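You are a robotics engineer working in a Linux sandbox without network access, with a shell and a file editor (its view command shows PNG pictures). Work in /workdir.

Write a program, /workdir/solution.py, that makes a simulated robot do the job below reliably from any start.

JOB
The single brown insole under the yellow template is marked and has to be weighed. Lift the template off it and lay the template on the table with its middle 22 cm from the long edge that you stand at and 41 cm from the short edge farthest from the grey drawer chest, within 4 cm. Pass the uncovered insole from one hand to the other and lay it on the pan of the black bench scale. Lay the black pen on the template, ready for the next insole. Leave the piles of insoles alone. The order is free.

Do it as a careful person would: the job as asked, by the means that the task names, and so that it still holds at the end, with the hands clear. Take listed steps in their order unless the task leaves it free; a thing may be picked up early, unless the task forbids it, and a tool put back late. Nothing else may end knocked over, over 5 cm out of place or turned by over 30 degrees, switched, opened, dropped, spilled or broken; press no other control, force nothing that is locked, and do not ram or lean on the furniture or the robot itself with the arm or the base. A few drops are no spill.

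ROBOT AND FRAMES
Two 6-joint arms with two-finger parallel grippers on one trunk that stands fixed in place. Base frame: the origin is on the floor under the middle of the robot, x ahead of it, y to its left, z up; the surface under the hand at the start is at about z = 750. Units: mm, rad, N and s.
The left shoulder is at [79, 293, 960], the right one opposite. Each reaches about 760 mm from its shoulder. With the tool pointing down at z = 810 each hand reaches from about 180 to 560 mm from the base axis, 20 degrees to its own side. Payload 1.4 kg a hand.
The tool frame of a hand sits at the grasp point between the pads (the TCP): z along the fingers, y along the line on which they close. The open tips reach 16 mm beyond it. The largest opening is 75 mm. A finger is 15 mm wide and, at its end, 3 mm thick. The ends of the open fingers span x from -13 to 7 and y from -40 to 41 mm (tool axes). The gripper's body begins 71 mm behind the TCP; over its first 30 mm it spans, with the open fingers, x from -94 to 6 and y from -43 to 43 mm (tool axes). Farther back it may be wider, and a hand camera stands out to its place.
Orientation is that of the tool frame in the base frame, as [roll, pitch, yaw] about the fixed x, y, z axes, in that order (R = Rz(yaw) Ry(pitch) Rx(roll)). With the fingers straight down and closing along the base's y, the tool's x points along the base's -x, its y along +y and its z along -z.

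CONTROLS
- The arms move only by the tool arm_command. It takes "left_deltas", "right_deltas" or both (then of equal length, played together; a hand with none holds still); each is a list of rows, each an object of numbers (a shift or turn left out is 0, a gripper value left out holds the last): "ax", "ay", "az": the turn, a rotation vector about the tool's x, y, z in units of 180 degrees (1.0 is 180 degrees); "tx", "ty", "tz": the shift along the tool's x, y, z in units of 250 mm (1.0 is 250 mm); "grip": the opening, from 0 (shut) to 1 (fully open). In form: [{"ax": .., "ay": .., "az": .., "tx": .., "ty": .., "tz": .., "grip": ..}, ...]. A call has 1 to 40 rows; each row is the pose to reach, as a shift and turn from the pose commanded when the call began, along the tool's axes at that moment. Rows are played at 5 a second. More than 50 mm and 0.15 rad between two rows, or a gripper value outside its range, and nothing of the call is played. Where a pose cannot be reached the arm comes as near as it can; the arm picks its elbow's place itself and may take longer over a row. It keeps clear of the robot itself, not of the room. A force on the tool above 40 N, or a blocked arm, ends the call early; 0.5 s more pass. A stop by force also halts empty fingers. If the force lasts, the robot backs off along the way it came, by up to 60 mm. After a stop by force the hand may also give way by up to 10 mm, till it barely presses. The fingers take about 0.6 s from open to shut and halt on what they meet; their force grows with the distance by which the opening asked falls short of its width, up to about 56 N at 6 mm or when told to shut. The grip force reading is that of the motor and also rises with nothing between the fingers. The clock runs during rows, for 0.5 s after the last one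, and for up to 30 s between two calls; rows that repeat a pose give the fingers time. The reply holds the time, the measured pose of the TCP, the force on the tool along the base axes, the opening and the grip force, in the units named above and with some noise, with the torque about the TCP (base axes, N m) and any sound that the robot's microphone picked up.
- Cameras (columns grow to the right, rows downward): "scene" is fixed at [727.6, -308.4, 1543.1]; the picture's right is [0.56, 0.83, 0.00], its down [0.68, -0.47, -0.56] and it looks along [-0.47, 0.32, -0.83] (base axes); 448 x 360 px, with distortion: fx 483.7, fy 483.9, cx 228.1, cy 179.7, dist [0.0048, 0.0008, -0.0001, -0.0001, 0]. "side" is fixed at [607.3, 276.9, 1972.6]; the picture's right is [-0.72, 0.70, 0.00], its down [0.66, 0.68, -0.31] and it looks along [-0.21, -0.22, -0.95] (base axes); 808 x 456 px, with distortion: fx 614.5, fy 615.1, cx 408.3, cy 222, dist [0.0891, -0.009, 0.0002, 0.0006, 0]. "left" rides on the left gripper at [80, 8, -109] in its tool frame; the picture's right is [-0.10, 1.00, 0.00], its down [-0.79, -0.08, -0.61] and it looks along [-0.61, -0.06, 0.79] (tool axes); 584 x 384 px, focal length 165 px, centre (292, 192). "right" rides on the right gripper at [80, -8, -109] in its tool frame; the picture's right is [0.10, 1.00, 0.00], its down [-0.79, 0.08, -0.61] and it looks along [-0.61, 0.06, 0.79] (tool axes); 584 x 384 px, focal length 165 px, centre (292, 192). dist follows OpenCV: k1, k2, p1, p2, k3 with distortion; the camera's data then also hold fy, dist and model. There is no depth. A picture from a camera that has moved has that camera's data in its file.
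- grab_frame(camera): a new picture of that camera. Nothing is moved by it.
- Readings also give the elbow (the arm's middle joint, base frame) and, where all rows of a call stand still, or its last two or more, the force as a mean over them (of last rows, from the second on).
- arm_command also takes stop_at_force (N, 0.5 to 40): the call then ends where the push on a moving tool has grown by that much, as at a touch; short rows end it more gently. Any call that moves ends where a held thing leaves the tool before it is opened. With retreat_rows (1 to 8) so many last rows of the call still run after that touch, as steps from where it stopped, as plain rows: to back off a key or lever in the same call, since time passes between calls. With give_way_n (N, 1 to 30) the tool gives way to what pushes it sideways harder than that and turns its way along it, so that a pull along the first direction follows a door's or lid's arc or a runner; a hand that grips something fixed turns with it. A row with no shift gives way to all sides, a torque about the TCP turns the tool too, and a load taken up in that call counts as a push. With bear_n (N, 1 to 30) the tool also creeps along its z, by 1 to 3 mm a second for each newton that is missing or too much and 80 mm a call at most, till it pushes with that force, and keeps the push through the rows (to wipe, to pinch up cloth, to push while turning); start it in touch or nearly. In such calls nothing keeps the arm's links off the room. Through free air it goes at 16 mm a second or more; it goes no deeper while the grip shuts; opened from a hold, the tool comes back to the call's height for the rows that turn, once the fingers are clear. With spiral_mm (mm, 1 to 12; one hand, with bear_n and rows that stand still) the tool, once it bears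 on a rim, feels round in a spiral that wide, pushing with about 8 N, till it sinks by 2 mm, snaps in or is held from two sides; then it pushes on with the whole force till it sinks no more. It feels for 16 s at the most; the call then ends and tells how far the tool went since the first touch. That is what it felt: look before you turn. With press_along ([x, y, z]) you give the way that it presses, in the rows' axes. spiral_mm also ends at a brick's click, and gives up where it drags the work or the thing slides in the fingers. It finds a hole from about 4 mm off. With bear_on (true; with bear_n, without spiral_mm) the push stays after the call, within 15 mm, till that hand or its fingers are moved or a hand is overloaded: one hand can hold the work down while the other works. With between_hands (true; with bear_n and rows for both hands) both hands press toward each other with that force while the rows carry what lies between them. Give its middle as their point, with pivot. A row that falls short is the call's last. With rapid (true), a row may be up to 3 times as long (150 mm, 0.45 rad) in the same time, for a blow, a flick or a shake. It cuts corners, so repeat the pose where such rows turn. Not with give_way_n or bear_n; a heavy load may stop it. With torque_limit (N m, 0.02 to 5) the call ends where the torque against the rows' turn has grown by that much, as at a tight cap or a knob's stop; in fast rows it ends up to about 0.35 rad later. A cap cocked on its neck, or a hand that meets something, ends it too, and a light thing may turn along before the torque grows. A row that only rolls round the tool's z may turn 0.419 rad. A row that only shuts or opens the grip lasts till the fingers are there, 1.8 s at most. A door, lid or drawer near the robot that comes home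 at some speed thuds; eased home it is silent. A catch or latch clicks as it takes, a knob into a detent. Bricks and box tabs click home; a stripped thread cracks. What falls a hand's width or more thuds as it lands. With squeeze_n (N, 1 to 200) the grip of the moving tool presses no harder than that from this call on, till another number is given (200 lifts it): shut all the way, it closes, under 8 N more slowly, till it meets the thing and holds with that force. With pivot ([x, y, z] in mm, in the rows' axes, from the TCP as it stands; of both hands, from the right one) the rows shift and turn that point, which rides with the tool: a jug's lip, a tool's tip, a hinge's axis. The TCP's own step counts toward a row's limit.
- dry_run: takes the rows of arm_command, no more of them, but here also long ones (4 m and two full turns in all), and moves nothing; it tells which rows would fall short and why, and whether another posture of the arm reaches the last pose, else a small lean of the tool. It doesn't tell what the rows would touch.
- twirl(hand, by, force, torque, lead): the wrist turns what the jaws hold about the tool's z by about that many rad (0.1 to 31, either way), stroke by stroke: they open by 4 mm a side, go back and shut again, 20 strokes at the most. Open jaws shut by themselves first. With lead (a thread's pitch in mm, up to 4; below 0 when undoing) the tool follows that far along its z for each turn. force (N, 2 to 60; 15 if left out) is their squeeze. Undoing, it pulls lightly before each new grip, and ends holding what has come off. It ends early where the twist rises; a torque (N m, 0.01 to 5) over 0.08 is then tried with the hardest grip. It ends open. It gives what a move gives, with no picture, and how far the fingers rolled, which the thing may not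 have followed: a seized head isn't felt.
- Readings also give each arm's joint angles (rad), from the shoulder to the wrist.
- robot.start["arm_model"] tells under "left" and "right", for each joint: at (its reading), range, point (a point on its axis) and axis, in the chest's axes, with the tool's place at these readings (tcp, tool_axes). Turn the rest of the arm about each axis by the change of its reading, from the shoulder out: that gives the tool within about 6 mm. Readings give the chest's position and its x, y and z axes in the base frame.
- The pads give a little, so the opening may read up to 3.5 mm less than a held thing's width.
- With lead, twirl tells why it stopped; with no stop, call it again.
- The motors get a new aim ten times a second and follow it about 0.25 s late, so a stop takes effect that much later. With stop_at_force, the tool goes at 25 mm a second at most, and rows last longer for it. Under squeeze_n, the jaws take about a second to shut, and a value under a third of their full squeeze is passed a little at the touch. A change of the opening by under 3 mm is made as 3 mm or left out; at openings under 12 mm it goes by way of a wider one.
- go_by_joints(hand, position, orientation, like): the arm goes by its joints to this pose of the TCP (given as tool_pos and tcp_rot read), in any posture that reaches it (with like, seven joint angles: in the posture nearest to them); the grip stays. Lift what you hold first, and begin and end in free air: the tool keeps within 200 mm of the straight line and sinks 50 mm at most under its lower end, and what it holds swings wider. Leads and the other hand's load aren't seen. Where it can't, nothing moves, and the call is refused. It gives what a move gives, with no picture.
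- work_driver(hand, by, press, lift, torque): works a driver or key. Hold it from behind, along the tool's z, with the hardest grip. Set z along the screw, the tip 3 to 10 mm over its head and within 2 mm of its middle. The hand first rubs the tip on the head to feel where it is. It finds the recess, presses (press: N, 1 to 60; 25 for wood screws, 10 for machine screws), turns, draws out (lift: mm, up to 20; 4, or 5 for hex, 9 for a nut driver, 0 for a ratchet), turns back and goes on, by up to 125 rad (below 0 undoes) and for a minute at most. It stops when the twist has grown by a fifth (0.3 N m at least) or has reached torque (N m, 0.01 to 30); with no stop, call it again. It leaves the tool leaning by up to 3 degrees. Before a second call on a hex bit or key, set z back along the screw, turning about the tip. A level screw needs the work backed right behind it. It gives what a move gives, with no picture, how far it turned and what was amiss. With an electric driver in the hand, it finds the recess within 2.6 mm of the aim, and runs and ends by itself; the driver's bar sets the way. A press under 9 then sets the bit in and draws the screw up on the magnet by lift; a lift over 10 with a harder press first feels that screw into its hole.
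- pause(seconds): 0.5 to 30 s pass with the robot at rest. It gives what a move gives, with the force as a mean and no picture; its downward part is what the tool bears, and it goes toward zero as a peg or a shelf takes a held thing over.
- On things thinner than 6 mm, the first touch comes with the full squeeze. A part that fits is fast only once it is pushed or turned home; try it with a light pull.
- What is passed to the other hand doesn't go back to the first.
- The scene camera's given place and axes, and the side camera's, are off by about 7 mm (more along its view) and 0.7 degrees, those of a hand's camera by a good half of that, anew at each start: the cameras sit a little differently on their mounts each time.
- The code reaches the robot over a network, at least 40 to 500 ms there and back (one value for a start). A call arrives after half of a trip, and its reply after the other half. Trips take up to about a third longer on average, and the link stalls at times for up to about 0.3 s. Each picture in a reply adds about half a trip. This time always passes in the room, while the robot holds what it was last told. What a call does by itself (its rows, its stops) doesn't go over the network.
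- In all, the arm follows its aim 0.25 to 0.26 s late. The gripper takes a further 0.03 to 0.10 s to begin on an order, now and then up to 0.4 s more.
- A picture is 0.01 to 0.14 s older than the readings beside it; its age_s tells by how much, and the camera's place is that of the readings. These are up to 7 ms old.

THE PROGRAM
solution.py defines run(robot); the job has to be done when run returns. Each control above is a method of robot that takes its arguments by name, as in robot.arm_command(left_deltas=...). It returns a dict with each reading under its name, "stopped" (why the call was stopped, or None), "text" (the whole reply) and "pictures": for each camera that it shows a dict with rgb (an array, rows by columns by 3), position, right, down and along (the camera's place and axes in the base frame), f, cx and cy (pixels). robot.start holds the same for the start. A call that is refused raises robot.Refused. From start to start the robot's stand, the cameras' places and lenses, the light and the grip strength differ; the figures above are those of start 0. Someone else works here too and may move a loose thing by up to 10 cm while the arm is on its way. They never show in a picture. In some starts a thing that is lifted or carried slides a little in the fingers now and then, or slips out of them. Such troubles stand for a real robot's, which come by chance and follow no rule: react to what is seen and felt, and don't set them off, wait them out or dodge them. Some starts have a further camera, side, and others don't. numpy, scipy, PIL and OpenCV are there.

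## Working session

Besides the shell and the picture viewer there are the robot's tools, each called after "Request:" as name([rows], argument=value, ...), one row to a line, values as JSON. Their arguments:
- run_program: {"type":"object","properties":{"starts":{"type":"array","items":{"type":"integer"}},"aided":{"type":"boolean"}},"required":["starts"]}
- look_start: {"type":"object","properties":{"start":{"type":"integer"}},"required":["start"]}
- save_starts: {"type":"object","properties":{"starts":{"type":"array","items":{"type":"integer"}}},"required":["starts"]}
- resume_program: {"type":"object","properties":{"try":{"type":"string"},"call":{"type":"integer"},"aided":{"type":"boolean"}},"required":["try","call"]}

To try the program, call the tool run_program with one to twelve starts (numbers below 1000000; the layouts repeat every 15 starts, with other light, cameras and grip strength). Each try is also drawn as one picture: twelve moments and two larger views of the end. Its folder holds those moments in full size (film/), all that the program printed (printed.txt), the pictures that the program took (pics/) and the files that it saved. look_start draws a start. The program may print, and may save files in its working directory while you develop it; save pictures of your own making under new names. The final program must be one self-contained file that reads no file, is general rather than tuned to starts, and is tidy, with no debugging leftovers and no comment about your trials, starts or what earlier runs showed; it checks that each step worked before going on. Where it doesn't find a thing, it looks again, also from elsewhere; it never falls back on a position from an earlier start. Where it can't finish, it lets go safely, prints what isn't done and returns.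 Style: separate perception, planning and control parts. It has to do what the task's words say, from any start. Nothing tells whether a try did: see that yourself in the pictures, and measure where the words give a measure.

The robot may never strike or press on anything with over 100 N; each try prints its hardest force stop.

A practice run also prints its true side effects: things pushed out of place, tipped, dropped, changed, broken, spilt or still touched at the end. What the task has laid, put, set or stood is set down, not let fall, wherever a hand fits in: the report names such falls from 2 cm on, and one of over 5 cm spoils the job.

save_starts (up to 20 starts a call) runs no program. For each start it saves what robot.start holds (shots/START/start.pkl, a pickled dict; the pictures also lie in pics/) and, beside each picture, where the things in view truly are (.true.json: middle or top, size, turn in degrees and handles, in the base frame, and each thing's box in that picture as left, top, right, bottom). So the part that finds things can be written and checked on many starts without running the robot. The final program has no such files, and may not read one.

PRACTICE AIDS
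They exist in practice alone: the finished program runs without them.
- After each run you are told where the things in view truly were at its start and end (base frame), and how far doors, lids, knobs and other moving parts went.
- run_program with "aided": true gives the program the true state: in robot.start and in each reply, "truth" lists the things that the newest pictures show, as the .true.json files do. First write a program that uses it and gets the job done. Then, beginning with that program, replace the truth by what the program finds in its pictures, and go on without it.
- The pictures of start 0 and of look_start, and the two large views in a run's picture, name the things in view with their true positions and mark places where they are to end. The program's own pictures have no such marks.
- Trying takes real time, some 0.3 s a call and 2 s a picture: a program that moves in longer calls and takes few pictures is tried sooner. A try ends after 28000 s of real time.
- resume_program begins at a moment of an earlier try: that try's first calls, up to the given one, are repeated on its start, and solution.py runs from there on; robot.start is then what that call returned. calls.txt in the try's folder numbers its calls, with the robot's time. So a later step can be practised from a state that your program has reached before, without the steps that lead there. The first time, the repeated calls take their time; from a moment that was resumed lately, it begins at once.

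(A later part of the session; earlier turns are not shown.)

View /workdir/dev/out/m_scene.png

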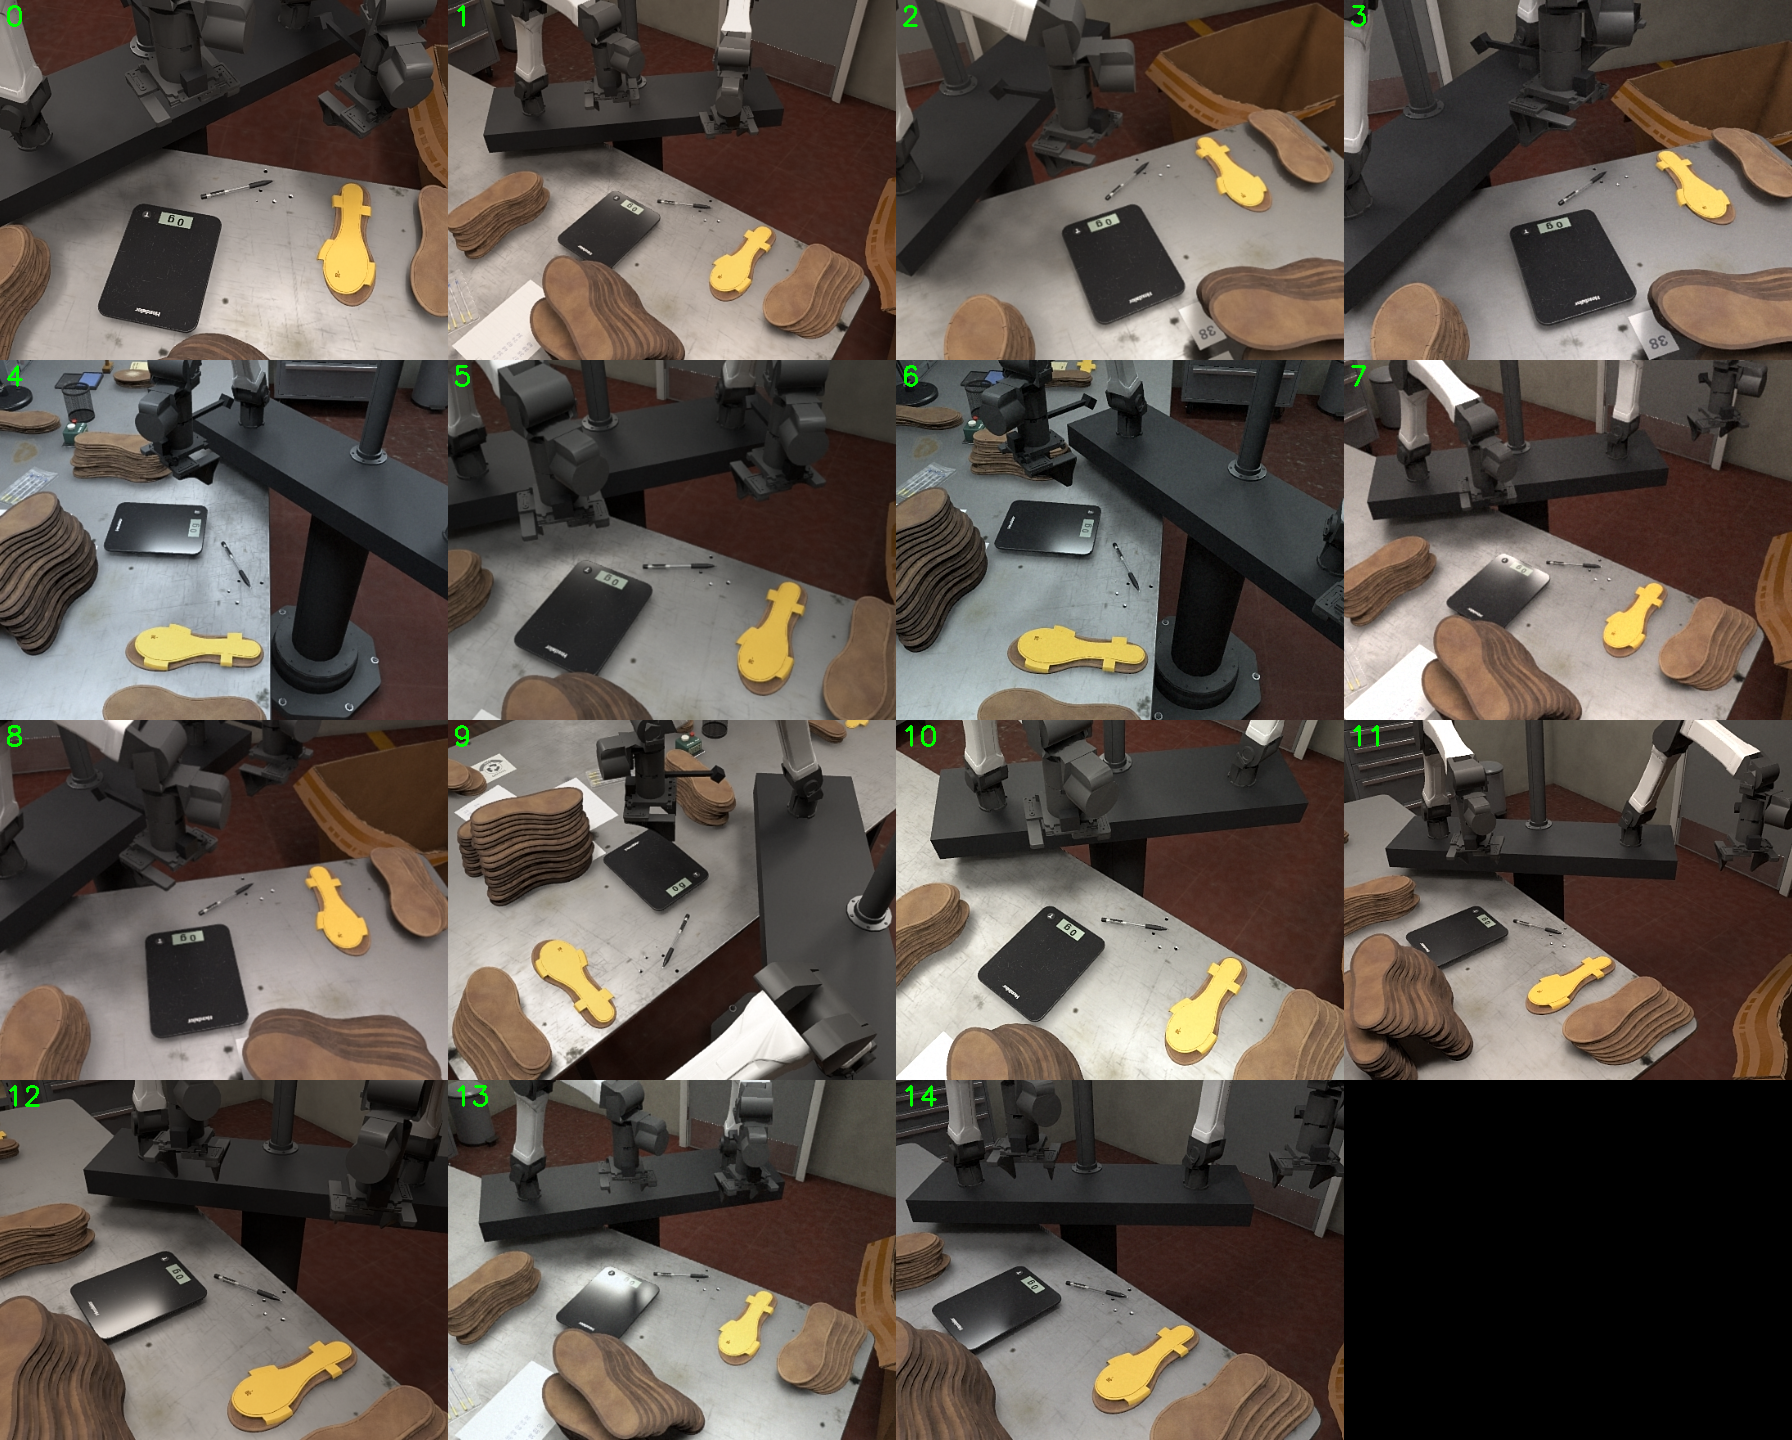

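View /workdir/dev/out/m_side.png

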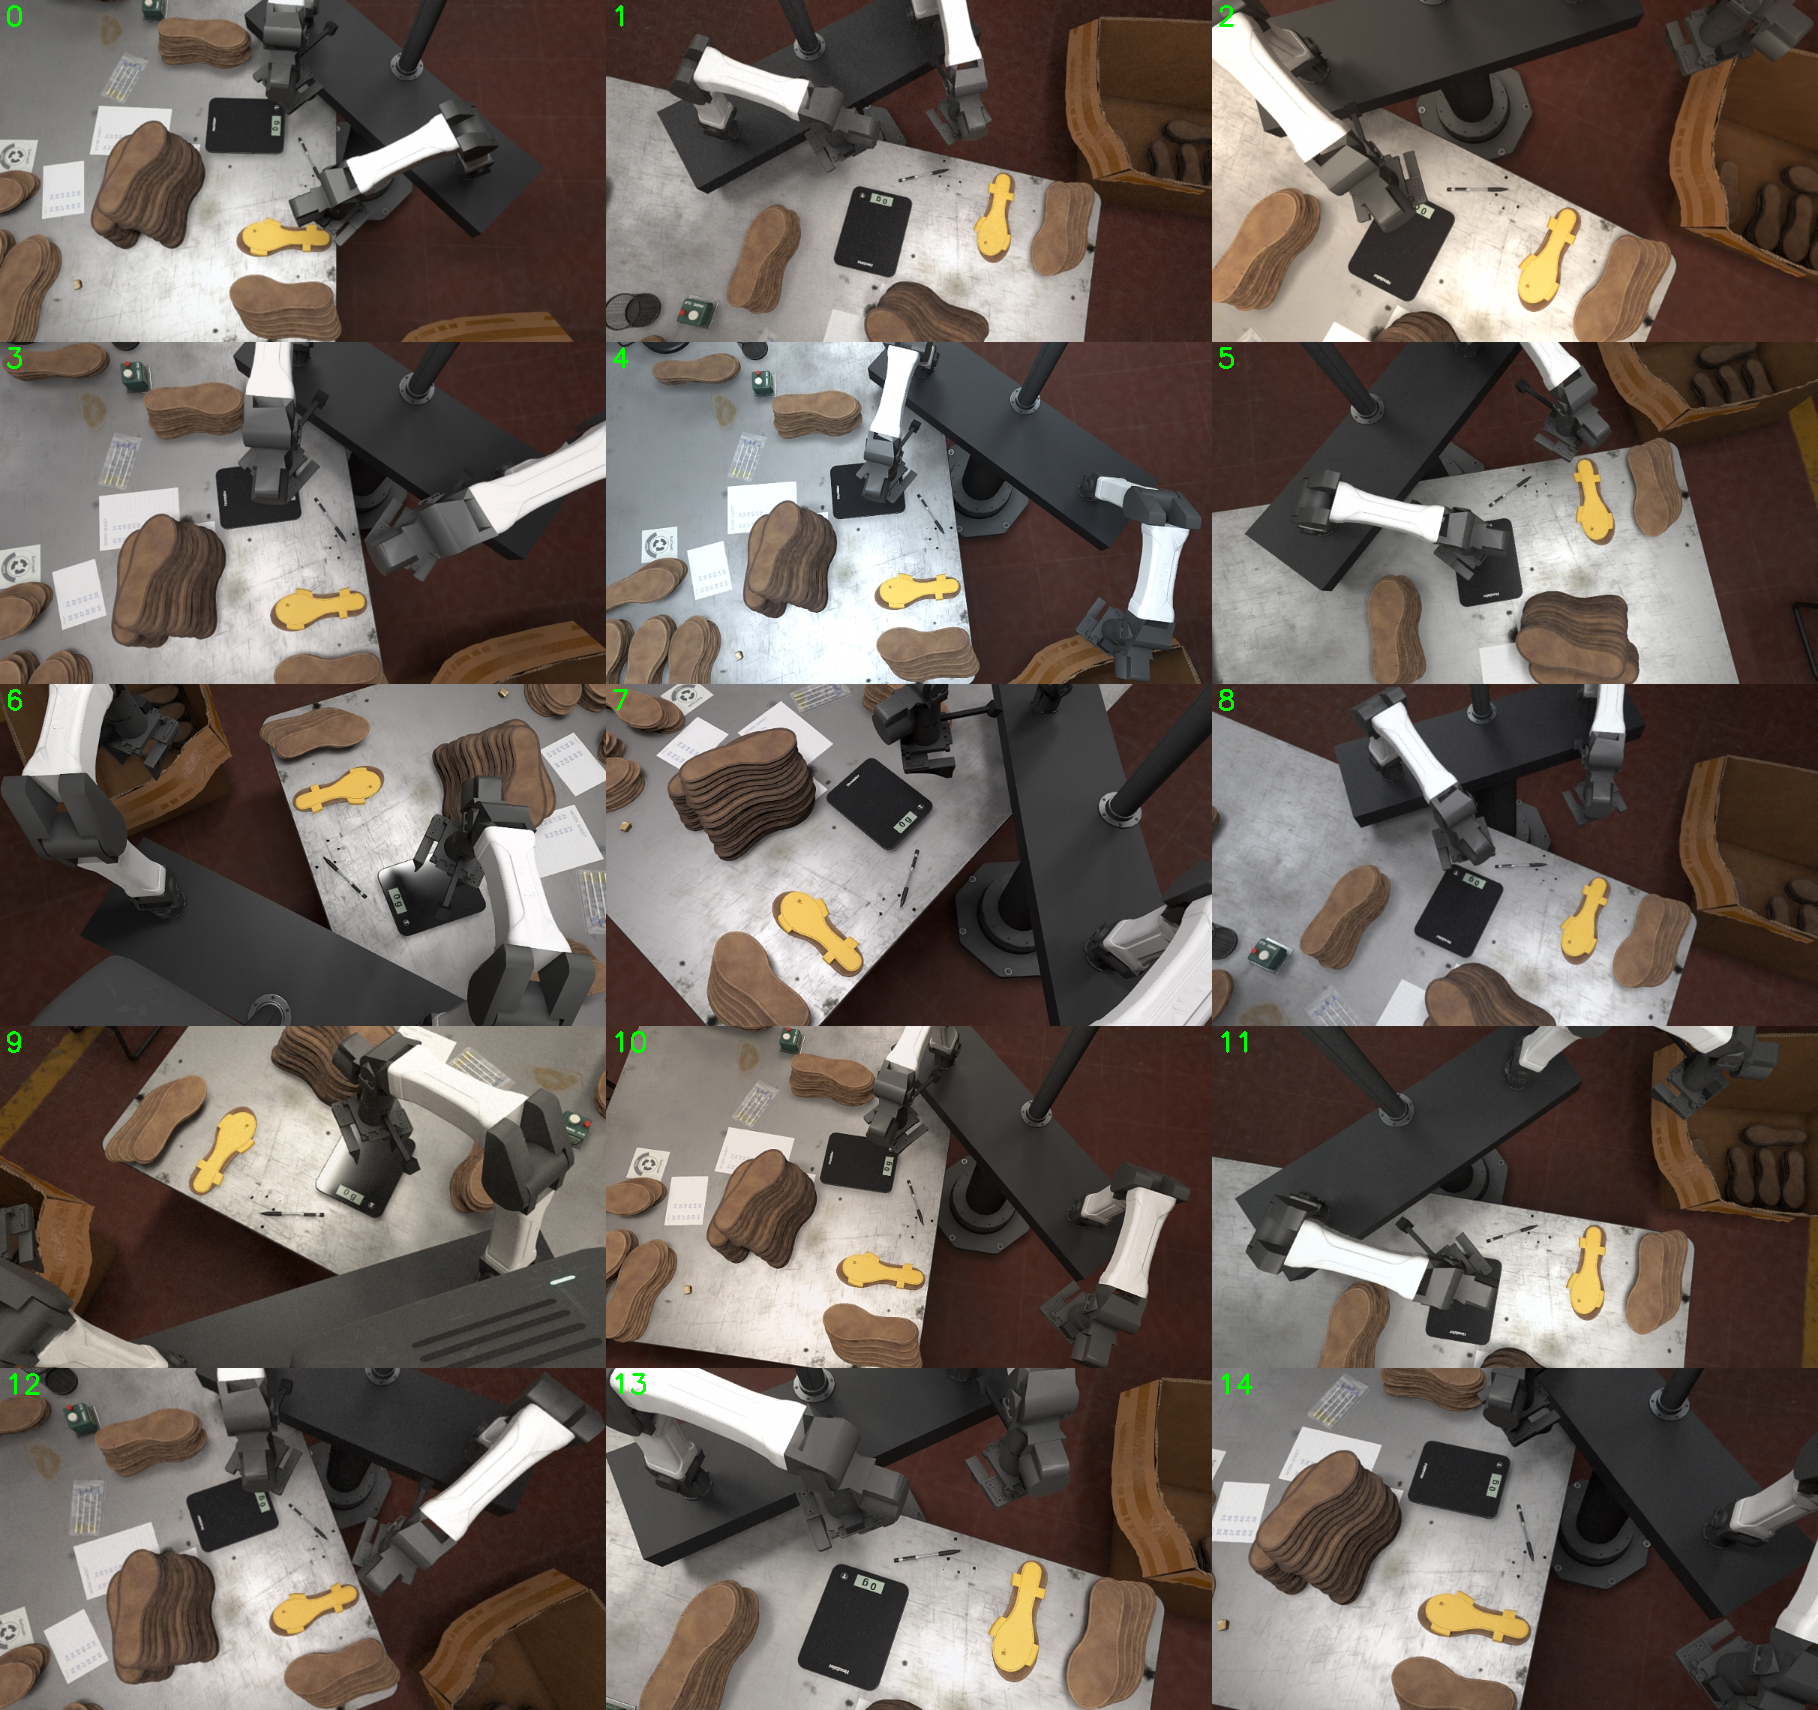

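```bash
cd /workdir; cat > dev/crop.py <<'E'
import pickle,json,numpy as np,cv2,sys
ims=[]
for s,cam in [(12,'scene'),(4,'scene'),(0,'scene'),(14,'scene'),(13,'side'),(7,'side'),(3,'scene'),(9,'scene')]:
    d=pickle.load(open(f'/workdir/shots/{s}/start.pkl','rb'))
    T={t['name']:t for t in json.load(open(f'/workdir/shots/{s}/pics/000_{cam}.true.json'))['things']}
    b=T['left marking template']['box'];cx=(b[0]+b[2])//2;cy=(b[1]+b[3])//2
    im=cv2.copyMakeBorder(d['pictures'][cam]['rgb'][:,:,::-1],100,100,100,100,0)
    c=im[cy+100-80:cy+100+80,cx+100-80:cx+100+80]
    ims.append(cv2.resize(c,None,fx=3,fy=3,interpolation=cv2.INTER_CUBIC))
cv2.imwrite('/workdir/dev/out/crop.png',np.vstack([np.hstack(ims[:4]),np.hstack(ims[4:])]))
E
python3 dev/crop.py
```

```text
(no output)
```

View /workdir/dev/out/crop.png

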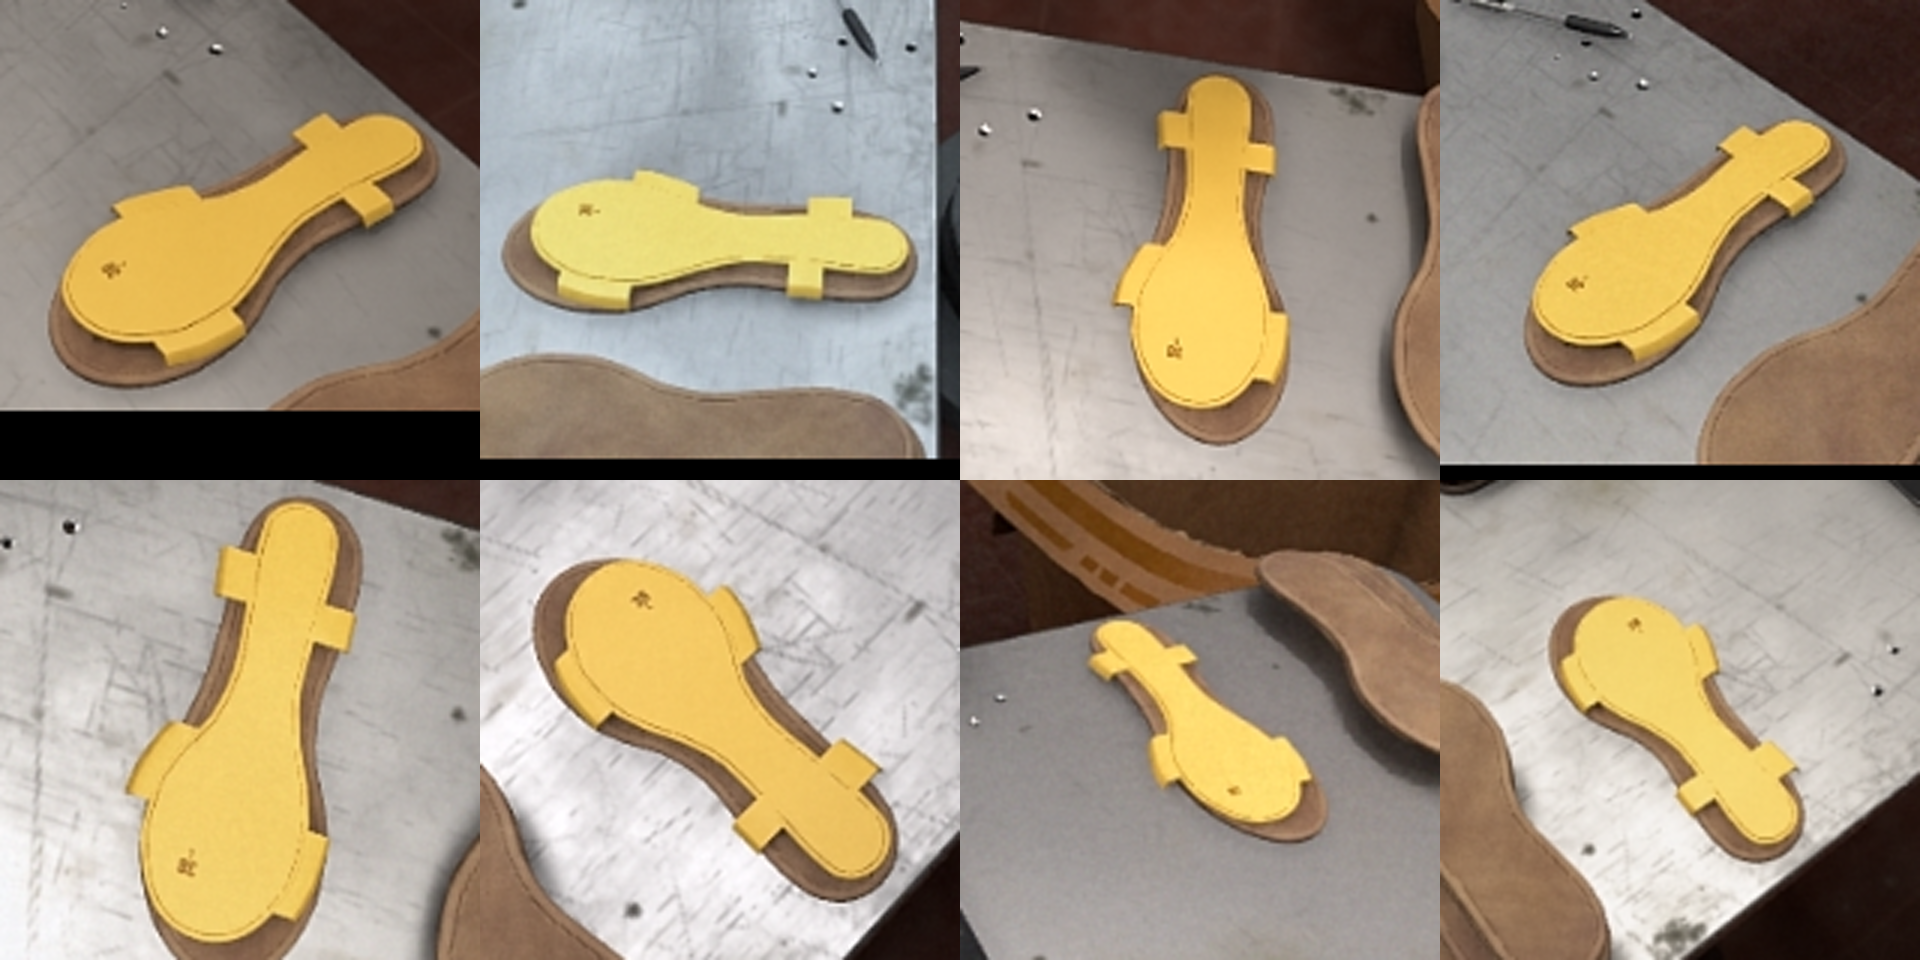

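View /workdir/dev/out/m_left.png

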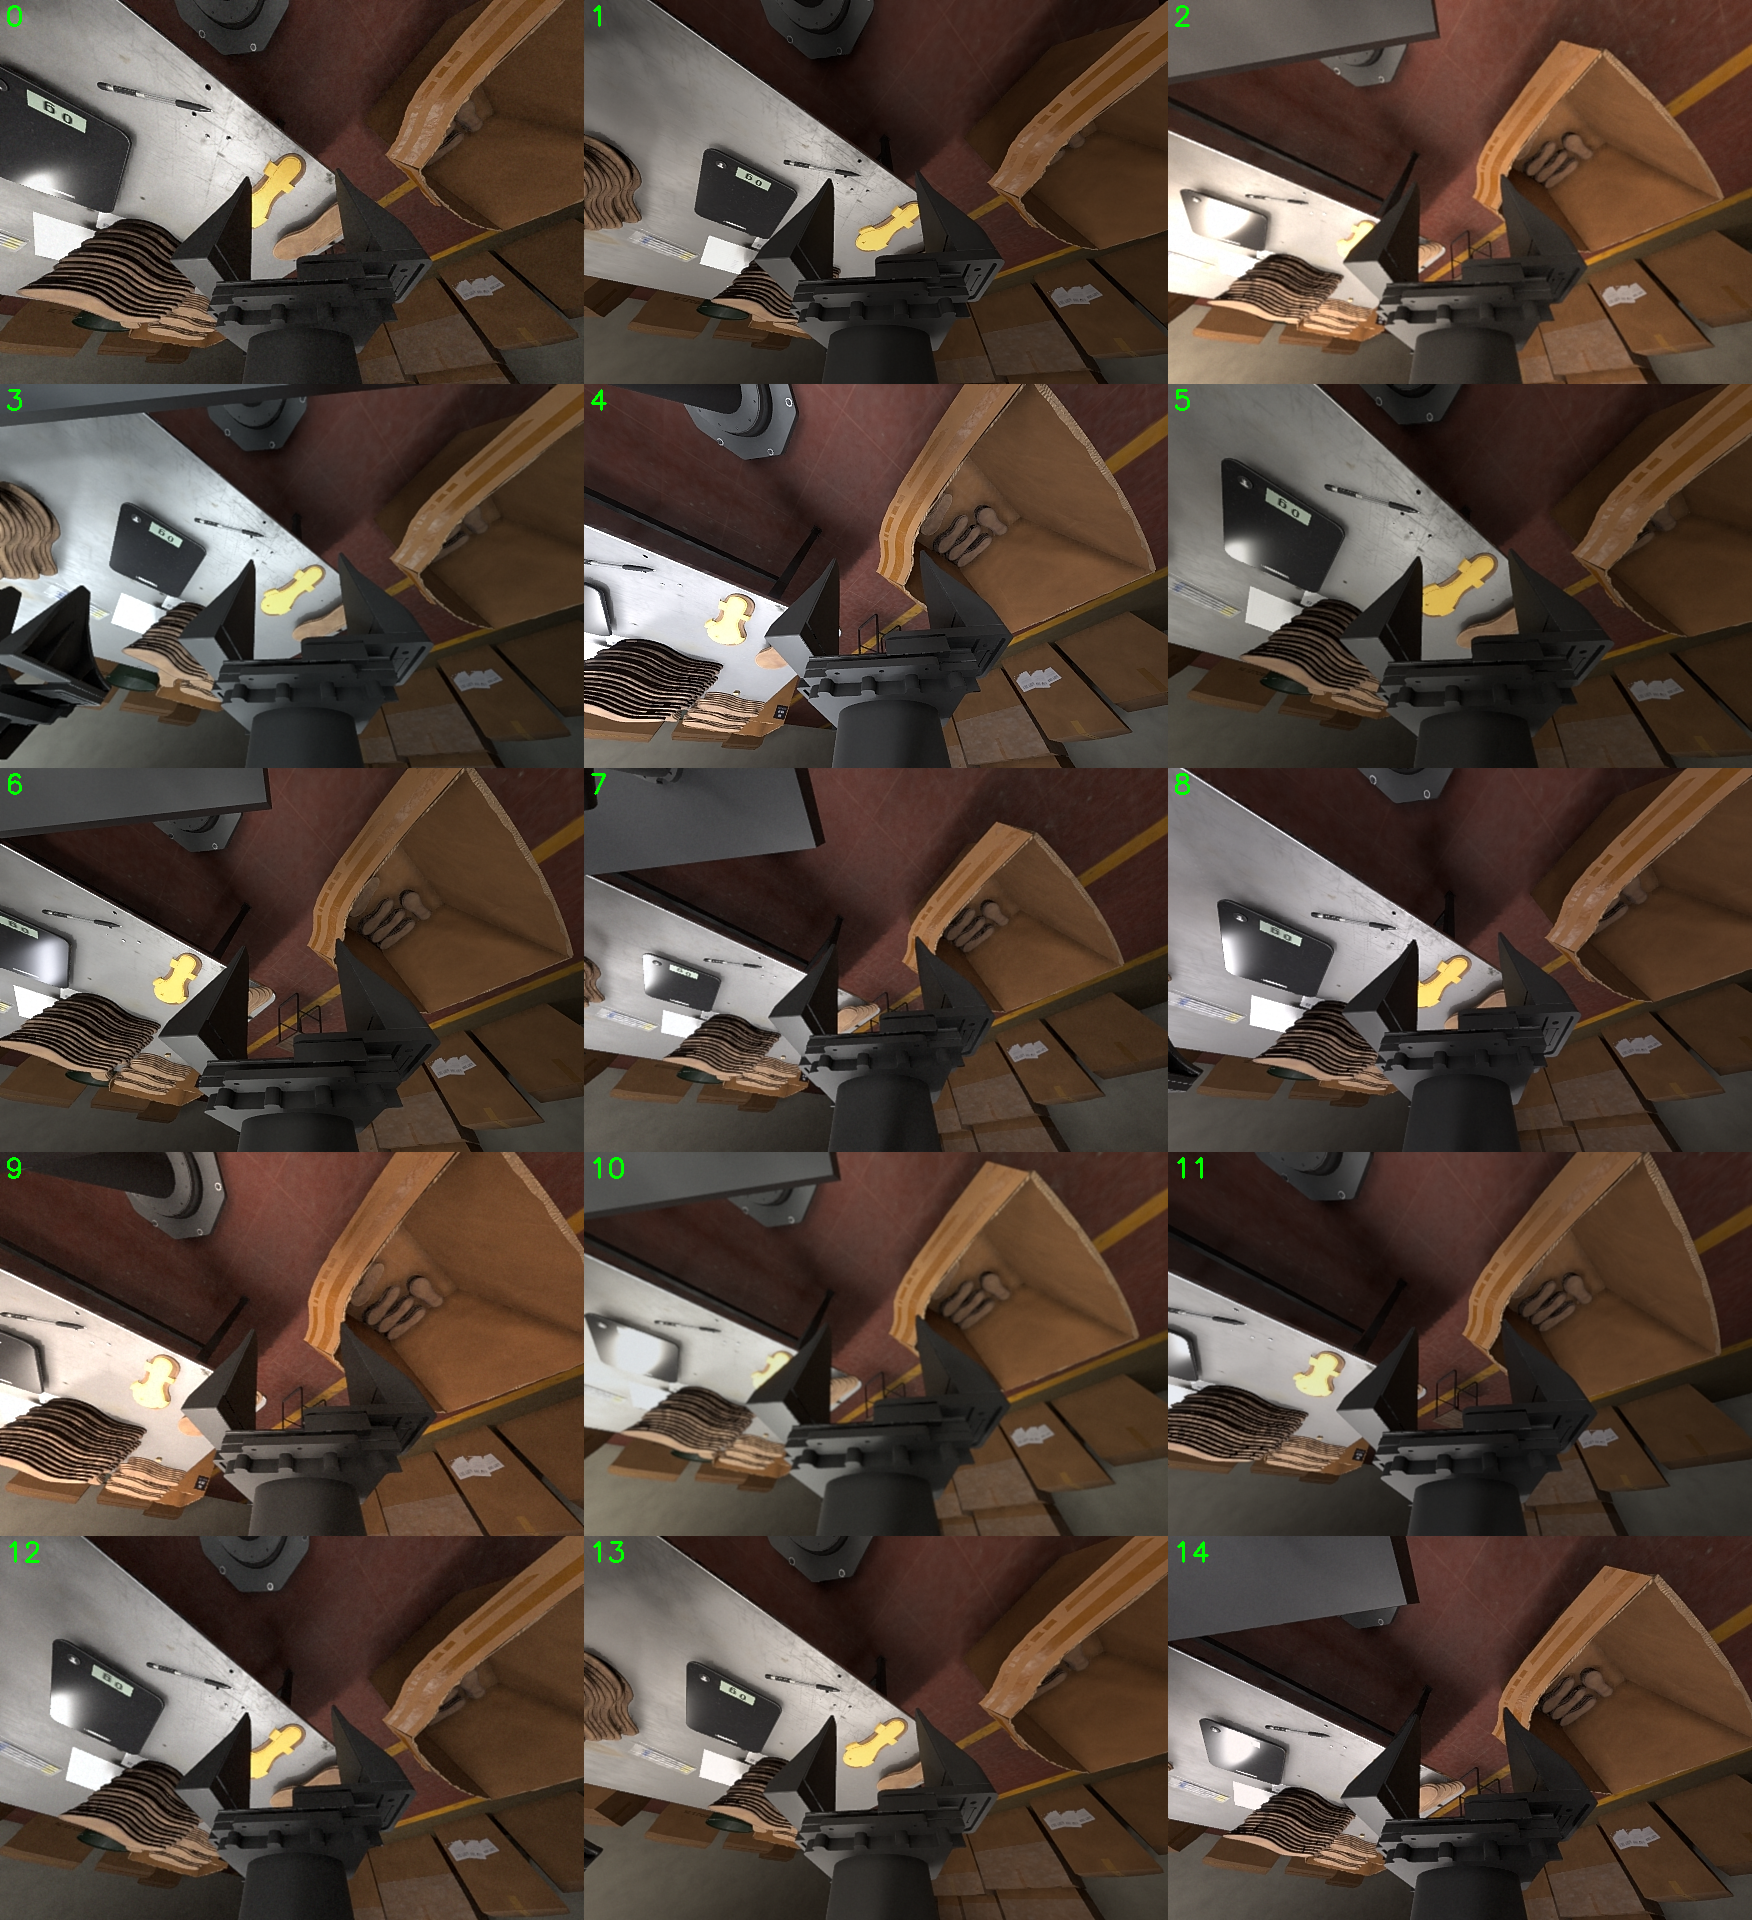

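```bash
cd /workdir; cat > dev/lib.py <<'E'
import pickle,json,glob,numpy as np,cv2
from scipy.spatial.transform import Rotation as Ro
def load(s): return pickle.load(open(f'/workdir/shots/{s}/start.pkl','rb'))
def truth(s):
    T={}
    for f in glob.glob(f'/workdir/shots/{s}/pics/*.true.json'):
        for t in json.load(open(f))['things']:
            k=t['name']
            if k=='left insole': k+=str(t['centre'][2])
            T[k]=t
    return T
def proj(p,P):
    R=np.array([p['right'],p['down'],p['along']]);c=(np.asarray(P,float)-p['position'])@R.T
    x=c[...,0]/c[...,2];y=c[...,1]/c[...,2]
    if 'dist' in p:
        k1,k2,p1,p2,k3=p['dist'];r2=x*x+y*y;g=1+k1*r2+k2*r2*r2+k3*r2**3
        x,y=x*g+2*p1*x*y+p2*(r2+2*x*x),y*g+p1*(r2+2*y*y)+2*p2*x*y
    return np.stack([p['f']*x+p['cx'],p.get('fy',p['f'])*y+p['cy']],-1)
def ortho(p,o,yaw,ur,vr,z,res):
    u,v=np.meshgrid(np.arange(*ur,res),np.arange(*vr,res)[::-1])
    c,s=np.cos(yaw),np.sin(yaw)
    P=np.stack([o[0]+c*u-s*v,o[1]+s*u+c*v,0*u+z],-1)
    q=proj(p,P).astype(np.float32)
    return cv2.remap(p['rgb'],q[...,0],q[...,1],cv2.INTER_CUBIC)
E
cat > dev/o1.py <<'E'
from lib import *
ims=[]
for s in (10,7):
    d=load(s);T=truth(s);o=T['left marking template']['centre']
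    im=ortho(d['pictures']['side'],o,np.radians(45),(-650,350),(-500,200),750,1.0)[:,:,::-1].copy()
    for k in range(-600,350,100):
        cv2.line(im,(k+650,0),(k+650,700),(0,255,0),1);cv2.putText(im,str(k),(k+652,12),0,.4,(0,255,255))
    for k in range(-500,200,100):
        cv2.line(im,(0,200-k),(1000,200-k),(0,255,0),1);cv2.putText(im,str(k),(2,198-k),0,.4,(0,255,255))
    ims.append(im)
cv2.imwrite('out/o.png',np.hstack(ims))
for s in range(15):
    d=load(s)
    print(s,[ (c,p.get('model'),np.round(p.get('dist',[]),3).tolist(),p['cx'],p['cy']) for c,p in d['pictures'].items() if c!='right'])
E
cd dev; python3 o1.py
```

```text
0 [('scene', 'radial', [0.005, 0.001, -0.0, -0.0, 0.0], 228.1, 179.7), ('left', None, [], 292.0, 192.0), ('side', 'radial', [0.089, -0.009, 0.0, 0.001, 0.0], 408.3, 222.0)]
1 [('scene', 'radial', [0.005, 0.001, -0.0, -0.0, 0.0], 228.1, 179.7), ('left', None, [], 292.0, 192.0), ('side', 'radial', [0.089, -0.009, 0.0, 0.001, 0.0], 408.3, 222.0)]
2 [('scene', 'radial', [0.005, 0.001, -0.0, -0.0, 0.0], 228.1, 179.7), ('left', None, [], 292.0, 192.0), ('side', 'radial', [0.089, -0.009, 0.0, 0.001, 0.0], 408.3, 222.0)]
3 [('scene', 'radial', [0.005, 0.001, -0.0, -0.0, 0.0], 228.1, 179.7), ('left', None, [], 292.0, 192.0), ('side', 'radial', [0.089, -0.009, 0.0, 0.001, 0.0], 408.3, 222.0)]
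4 [('scene', 'radial', [0.005, 0.001, -0.0, -0.0, 0.0], 228.1, 179.7), ('left', None, [], 292.0, 192.0), ('side', 'radial', [0.089, -0.009, 0.0, 0.001, 0.0], 408.3, 222.0)]
5 [('scene', 'radial', [0.005, 0.001, -0.0, -0.0, 0.0], 228.1, 179.7), ('left', None, [], 292.0, 192.0), ('side', 'radial', [0.089, -0.009, 0.0, 0.001, 0.0], 408.3, 222.0)]
6 [('scene', 'radial', [0.005, 0.001, -0.0, -0.0, 0.0], 228.1, 179.7), ('left', None, [], 292.0, 192.0), ('side', 'radial', [0.089, -0.009, 0.0, 0.001, 0.0], 408.3, 222.0)]
7 [('scene', 'radial', [0.005, 0.001, -0.0, -0.0, 0.0], 228.1, 179.7), ('left', None, [], 292.0, 192.0), ('side', 'radial', [0.089, -0.009, 0.0, 0.001, 0.0], 408.3, 222.0)]
8 [('scene', 'radial', [0.005, 0.001, -0.0, -0.0, 0.0], 228.1, 179.7), ('left', None, [], 292.0, 192.0), ('side', 'radial', [0.089, -0.009, 0.0, 0.001, 0.0], 408.3, 222.0)]
9 [('scene', 'radial', [0.005, 0.001, -0.0, -0.0, 0.0], 228.1, 179.7), ('left', None, [], 292.0, 192.0), ('side', 'radial', [0.089, -0.009, 0.0, 0.001, 0.0], 408.3, 222.0)]
10 [('scene', 'radial', [0.005, 0.001, -0.0, -0.0, 0.0], 228.1, 179.7), ('left', None, [], 292.0, 192.0), ('side', 'radial', [0.089, -0.009, 0.0, 0.001, 0.0], 408.3, 222.0)]
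11 [('scene', 'radial', [0.005, 0.001, -0.0, -0.0, 0.0], 228.1, 179.7), ('left', None, [], 292.0, 192.0), ('side', 'radial', [0.089, -0.009, 0.0, 0.001, 0.0], 408.3, 222.0)]
12 [('scene', 'radial', [0.005, 0.001, -0.0, -0.0, 0.0], 228.1, 179.7), ('left', None, [], 292.0, 192.0), ('side', 'radial', [0.089, -0.009, 0.0, 0.001, 0.0], 408.3, 222.0)]
13 [('scene', 'radial', [0.005, 0.001, -0.0, -0.0, 0.0], 228.1, 179.7), ('left', None, [], 292.0, 192.0), ('side', 'radial', [0.089, -0.009, 0.0, 0.001, 0.0], 408.3, 222.0)]
14 [('scene', 'radial', [0.005, 0.001, -0.0, -0.0, 0.0], 228.1, 179.7), ('left', None, [], 292.0, 192.0), ('side', 'radial', [0.089, -0.009, 0.0, 0.001, 0.0], 408.3, 222.0)]
```

View /workdir/dev/out/o.png

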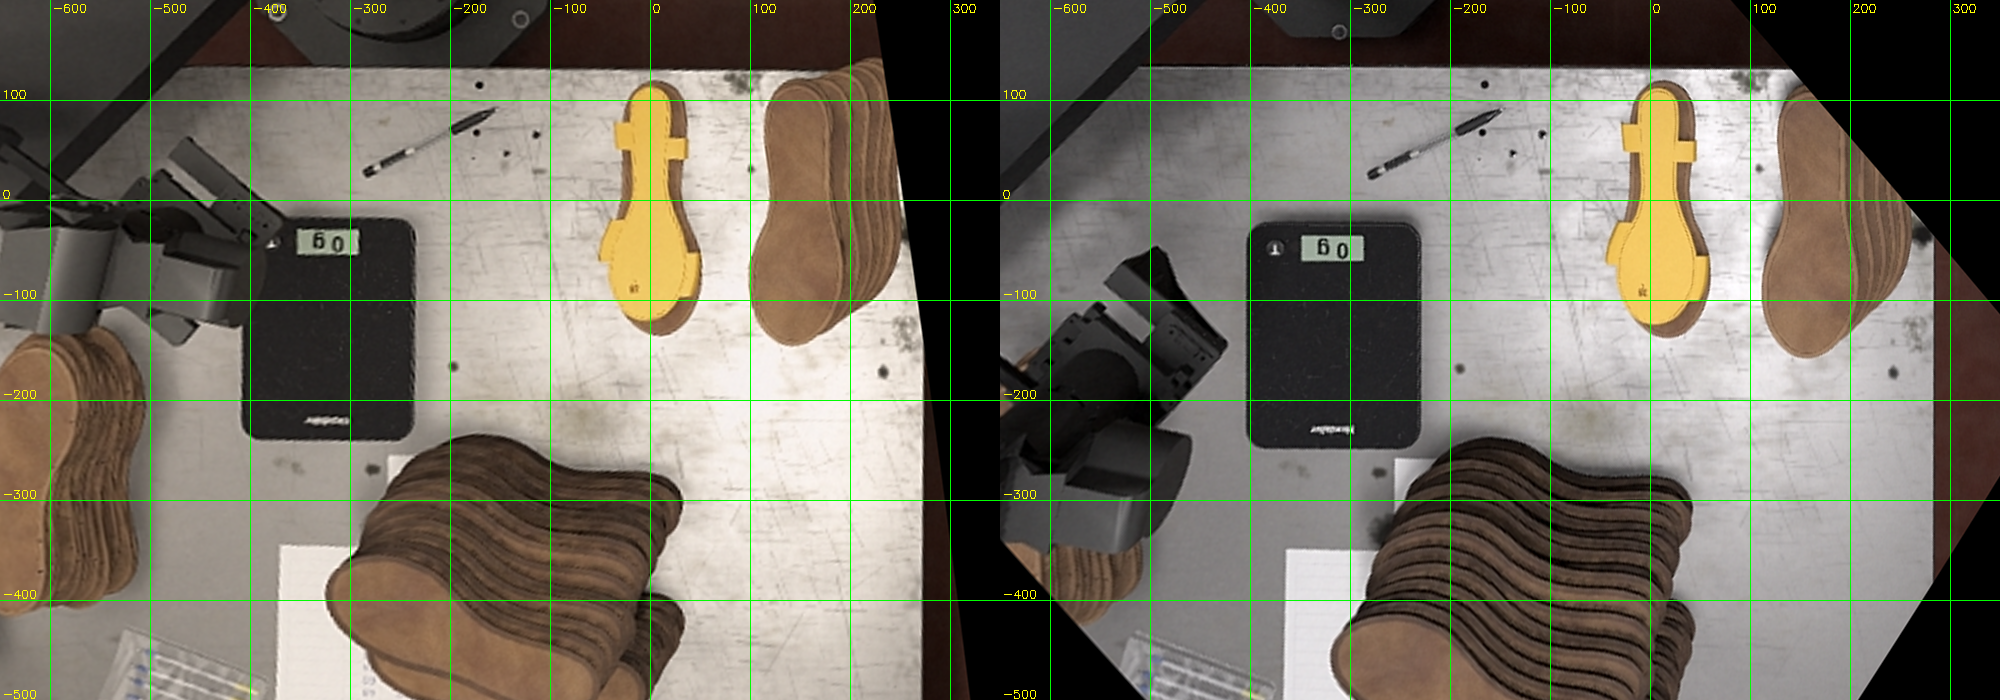

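```bash
cd /workdir; cat > dev/base.py <<'E'
import numpy as np, pickle, cv2, time
from scipy.spatial.transform import Rotation as Ro
np.set_printoptions(precision=1,suppress=True,linewidth=200)
def toolR(head,tilt,roll=0):
    """head: direction (deg) the fingers lean toward; tilt from vertical"""
    R0=np.array([[-1,0,0],[0,1,0],[0,0,-1.]])
    return Ro.from_euler('z',head,degrees=True).as_matrix()@Ro.from_euler('x',roll,degrees=True).as_matrix()@Ro.from_euler('y',-tilt,degrees=True).as_matrix()@R0
LOG=[]
class Arm:
    def __init__(s,robot,side):
        s.robot=robot;s.side=side;s.upd(robot.start);s.cp=s.p.copy();s.cR=s.R.copy()
    def upd(s,r):
        s.r=r;s.p=np.array(r[s.side+'_tool_pos']);s.R=Ro.from_euler('xyz',r[s.side+'_tcp_rot']).as_matrix()
        s.q=np.array(r[s.side+'_joint angles']);s.F=np.array(r[s.side+'_force']);s.open=r[s.side+'_opening'];s.gf=r[s.side+'_grasp_force']
    def rows(s,p,R,grip=None,step=35,astep=.12,hold=0):
        p=np.array(p,float);rv=Ro.from_matrix(s.cR.T@R).as_rotvec();d=s.cR.T@(p-s.cp)
        n=max(1,int(np.ceil(max(np.linalg.norm(d)/step,np.linalg.norm(rv)/astep))))
        out=[]
        for i in list(range(1,n+1))+[n]*hold:
            t=d*i/n/250;a=rv*i/n/np.pi
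            row=dict(tx=t[0],ty=t[1],tz=t[2],ax=a[0],ay=a[1],az=a[2])
            if grip is not None: row['grip']=grip/75
            out.append({k:float(v) for k,v in row.items()})
        return out
    def move(s,p,R=None,grip=None,step=35,astep=.12,hold=0,tag='',**kw):
        if R is None:R=s.cR
        r=s.robot.arm_command(**{s.side+'_deltas':s.rows(p,R,grip,step,astep,hold)},**kw)
        s.cp=np.array(p,float);s.cR=R;s.upd(r)
        print(tag,s.side,'t',r['clock'],'cmd',s.cp,'err',s.p-s.cp,'rot',np.degrees(Ro.from_matrix(s.R@s.cR.T).as_rotvec()),'F',s.F,'open',s.open,s.gf,'stop',r['stopped'],list(r.get('pictures',{})))
        return r
def snap(robot,cam,tag=''):
    r=robot.grab_frame(camera=cam);LOG.append((tag,cam,r));return r
def save(name='log.pkl'):
    pickle.dump(LOG,open(name,'wb'))
def T(r,name):
    tr=r['truth']
    if isinstance(tr,dict): tr=tr.get('things',tr)
    for t in tr:
        if t['name']==name:return t
E
cat > dev/e1.py <<'E'
def run(robot):
    print(type(robot.start['truth']), str(robot.start['truth'])[:300])
    print([a for a in dir(robot) if not a.startswith('_')])
    LOG.append(('start','all',robot.start))
    t=T(robot.start,'left marking template');c=np.array(t['centre']);yaw=t['yaw']
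    ax=np.array([np.cos(np.radians(yaw)),np.sin(np.radians(yaw)),0])
    L=Arm(robot,'left')
    w=c-25*ax
    r=L.move(w+[0,0,150]-40*ax,toolR(yaw,20));print(r['text']);print(r.keys())
    r=snap(robot,'left','a');print(r['text']);print(r.keys())
    for h,tl in [(100,25),(60,35),(35,35)]:
        L.move(w+[0,0,h],toolR(yaw,tl),hold=2);snap(robot,'left',f'h{h}')
    snap(robot,'scene');snap(robot,'side')
    for g in (50,30,0):
        L.move(L.cp,grip=g,hold=3);snap(robot,'left',f'g{g}')
    L.move(L.cp+[0,0,100],grip=75)
    r=robot.dry_run(left_deltas=L.rows(c+[200,-100,50],toolR(yaw,10)));print(r['text']);print(r.keys())
    save()
E
cat dev/base.py dev/e1.py > solution.py
```

```text
(no output)
```

Request:
run_program(starts=[4], aided=true)

```text
start 4: the program ran to its end; ended at 22 s after 18 calls; force stops 0; side effects: none; picture: runs/002_start4/film.png
truly, at the start (base frame, mm): left marking template middle [572.0, 98.0, 759.0], turned -45.0 degrees; table marking spot top [552.0, -85.0, 750.0], turned -135.0 degrees; right insole middle [580.0, 99.0, 756.0], turned -45.0 degrees; bench scale pan top [451.0, -225.0, 768.0], turned -135.0 degrees; pen middle [376.0, -11.0, 755.0], turned -108.0 degrees; bench scale tare button middle [339.0, -190.0, 769.0], slid to -0.0 (shut 0.0, open 2.0); bench scale middle [438.0, -212.0, 759.0], turned -135.0 degrees; paper slip middle [612.0, -272.0, 751.0], its own corners [[603.0, -228.0, 750.0], [568.0, -264.0, 750.0], [620.0, -316.0, 750.0], [655.0, -281.0, 750.0]], 100% lying open; marked left insole middle [344.0, -479.0, 805.0], turned 136.0 degrees; wedge insole middle [706.0, -194.0, 812.0], turned -147.0 degrees; wedge insole middle [713.0, -206.0, 835.0], turned -148.0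 degrees; marked left insole middle [359.0, -467.0, 768.0], turned 137.0 degrees; wedge insole middle [702.0, -182.0, 790.0], turned -145.0 degrees; marked left insole middle [344.0, -489.0, 818.0], turned 132.0 degrees; wedge insole middle [715.0, -217.0, 842.0], turned -148.0 degrees; wedge insole middle [713.0, -209.0, 828.0], turned -145.0 degrees
truly, at the end (base frame, mm): left marking template middle [572.0, 98.0, 759.0], turned -45.0 degrees; table marking spot top [552.0, -85.0, 750.0], turned -135.0 degrees; right insole middle [580.0, 99.0, 756.0], turned -45.0 degrees; bench scale pan top [451.0, -225.0, 768.0], turned -135.0 degrees; pen middle [376.0, -11.0, 755.0], turned -108.0 degrees; bench scale tare button middle [339.0, -190.0, 769.0], slid to -0.0 (shut 0.0, open 2.0); left insole middle [681.0, 197.0, 791.0], turned -45.0 degrees; left insole middle [679.0, 202.0, 785.0], turned -45.0 degrees; bench scale middle [438.0, -212.0, 759.0], turned -135.0 degrees; left insole middle [690.0, 214.0, 780.0], turned -47.0 degrees; left insole middle [695.0, 230.0, 774.0], turned -49.0 degrees; left insole middle [699.0, 243.0, 767.0], turned -51.0 degrees; left insole middle [704.0, 253.0, 761.0], turned -51.0 degrees; left insole middle [707.0, 262.0, 755.0], turned -52.0 degrees; paper slip middle [612.0, -272.0, 751.0], its own corners [[603.0, -228.0, 750.0], [568.0, -264.0, 750.0], [620.0, -316.0, 750.0], [655.0, -281.0, 750.0]], 100% lying open; wedge insole middle [708.0, -171.0, 774.0], turned -143.0 degrees
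truly, parts that move: bench scale tare button slides from 0 (shut) to 2 (open) mm: -0 at the start, -0 to -0 on the way, -0 at the end
]
 left t 3.2 cmd [526. 144. 909.] err [-1.6  2.9  1.9] rot [ 0.2 -0.4  0.3] F [-9.6  2.8 -2.4] open 75.1 0.1 stop None []
clock: 3.2
left_tool_pos: [524.4, 146.9, 910.9]
left_tcp_rot: [3.133, 0.351, 2.358]
left_force: [-9.6, 2.8, -2.4]
left_ft_torque: [-0.04, -0.08, 0.01]
left_opening: 75.1
left_grasp_force: 0.1
left_joint angles: [0.305, 0.744, 0.0, 1.075, 1.005, 1.419, -0.452]
left_elbow: [249.2, 240.1, 1153.9]
right_tool_pos: [368.9, -141.0, 930.1]
right_tcp_rot: [3.132, 0.004, -3.141]
right_force: [0.2, -0.4, 0.0]
right_ft_torque: [0.03, -0.02, 0.0]
right_opening: 75.1
right_grasp_force: 0.2
right_joint angles: [0.421, 0.449, 0.0, 1.471, 1.215, 1.562, 0.419]
right_elbow: [183.3, -245.1, 1197.8]
left joints allow a turn about the tool's z of: [1.571, -2.618]
chest position: [0.1, 0.2, 960.0]
chest axes: [[1.0, 0.0, 0.0], [0.0, 1.0, 0.0], [0.0, 0.0, 1.0]]
dict_keys(['stopped', 'text', 'clock', 'left_tool_pos', 'left_tcp_rot', 'left_force', 'left_ft_torque', 'left_opening', 'left_grasp_force', 'left_joint angles', 'left_elbow', 'right_tool_pos', 'right_tcp_rot', 'right_force', 'right_ft_torque', 'right_opening', 'right_grasp_force', 'right_joint angles', 'right_elbow', "left joints allow a turn about the tool's z of", 'chest position', 'chest axes', 'truth', 'pictures'])
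taken
dict_keys(['stopped', 'text', 'taken', 'truth', 'pictures'])
 left t 5.5 cmd [554.3 115.7 859. ] err [-0.   3.3  5. ] rot [ 0.4 -0.5  0.1] F [-0.5  0.8  1.5] open 75.1 0.0 stop None []
 left t 8.0 cmd [554.3 115.7 819. ] err [-0.9  0.3 -8.2] rot [ 0.8  0.9 -0.3] F [ 5.  -2.5 -1.1] open 75.1 0.0 stop None []
 left t 10.2 cmd [554.3 115.7 794. ] err [ 3.9 -1.3 10.9] rot [ 0.1 -1.  -0.3] F [0.3 0.4 1.4] open 75.1 0.1 stop None []
 left t 14.1 cmd [554.3 115.7 794. ] err [ 1.1 -1.3  6.4] rot [ 0.1 -0.5 -0.1] F [-2.8  0.6  1.2] open 50.0 0.1 stop None []
 left t 16.7 cmd [554.3 115.7 794. ] err [ 1.2 -1.   6.3] rot [ 0.1 -0.5 -0.1] F [-2.7  0.4  1.5] open 29.9 0.2 stop None []
 left t 19.2 cmd [554.3 115.7 794. ] err [ 1.2 -1.1  6.2] rot [ 0.1 -0.5 -0. ] F [-1.8  0.3  1.3] open 0.0 43.9 stop None []
 left t 21.4 cmd [554.3 115.7 894. ] err [-1.7 -0.4 -6.5] rot [ 0.3  0.6 -0.2] F [ 0.9  0.9 -4.3] open 75.1 0.1 stop None []
left hand would fall short: row 2, 3, 4, 5, 6, 7, 8 (row 2: the arm can't take that pose from this posture; short by 4.0 mm and 0.0 rad; no clear posture reaches the last pose from here)
dict_keys(['stopped', 'text', 'left hand would fall short', 'truth', 'pictures'])
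```

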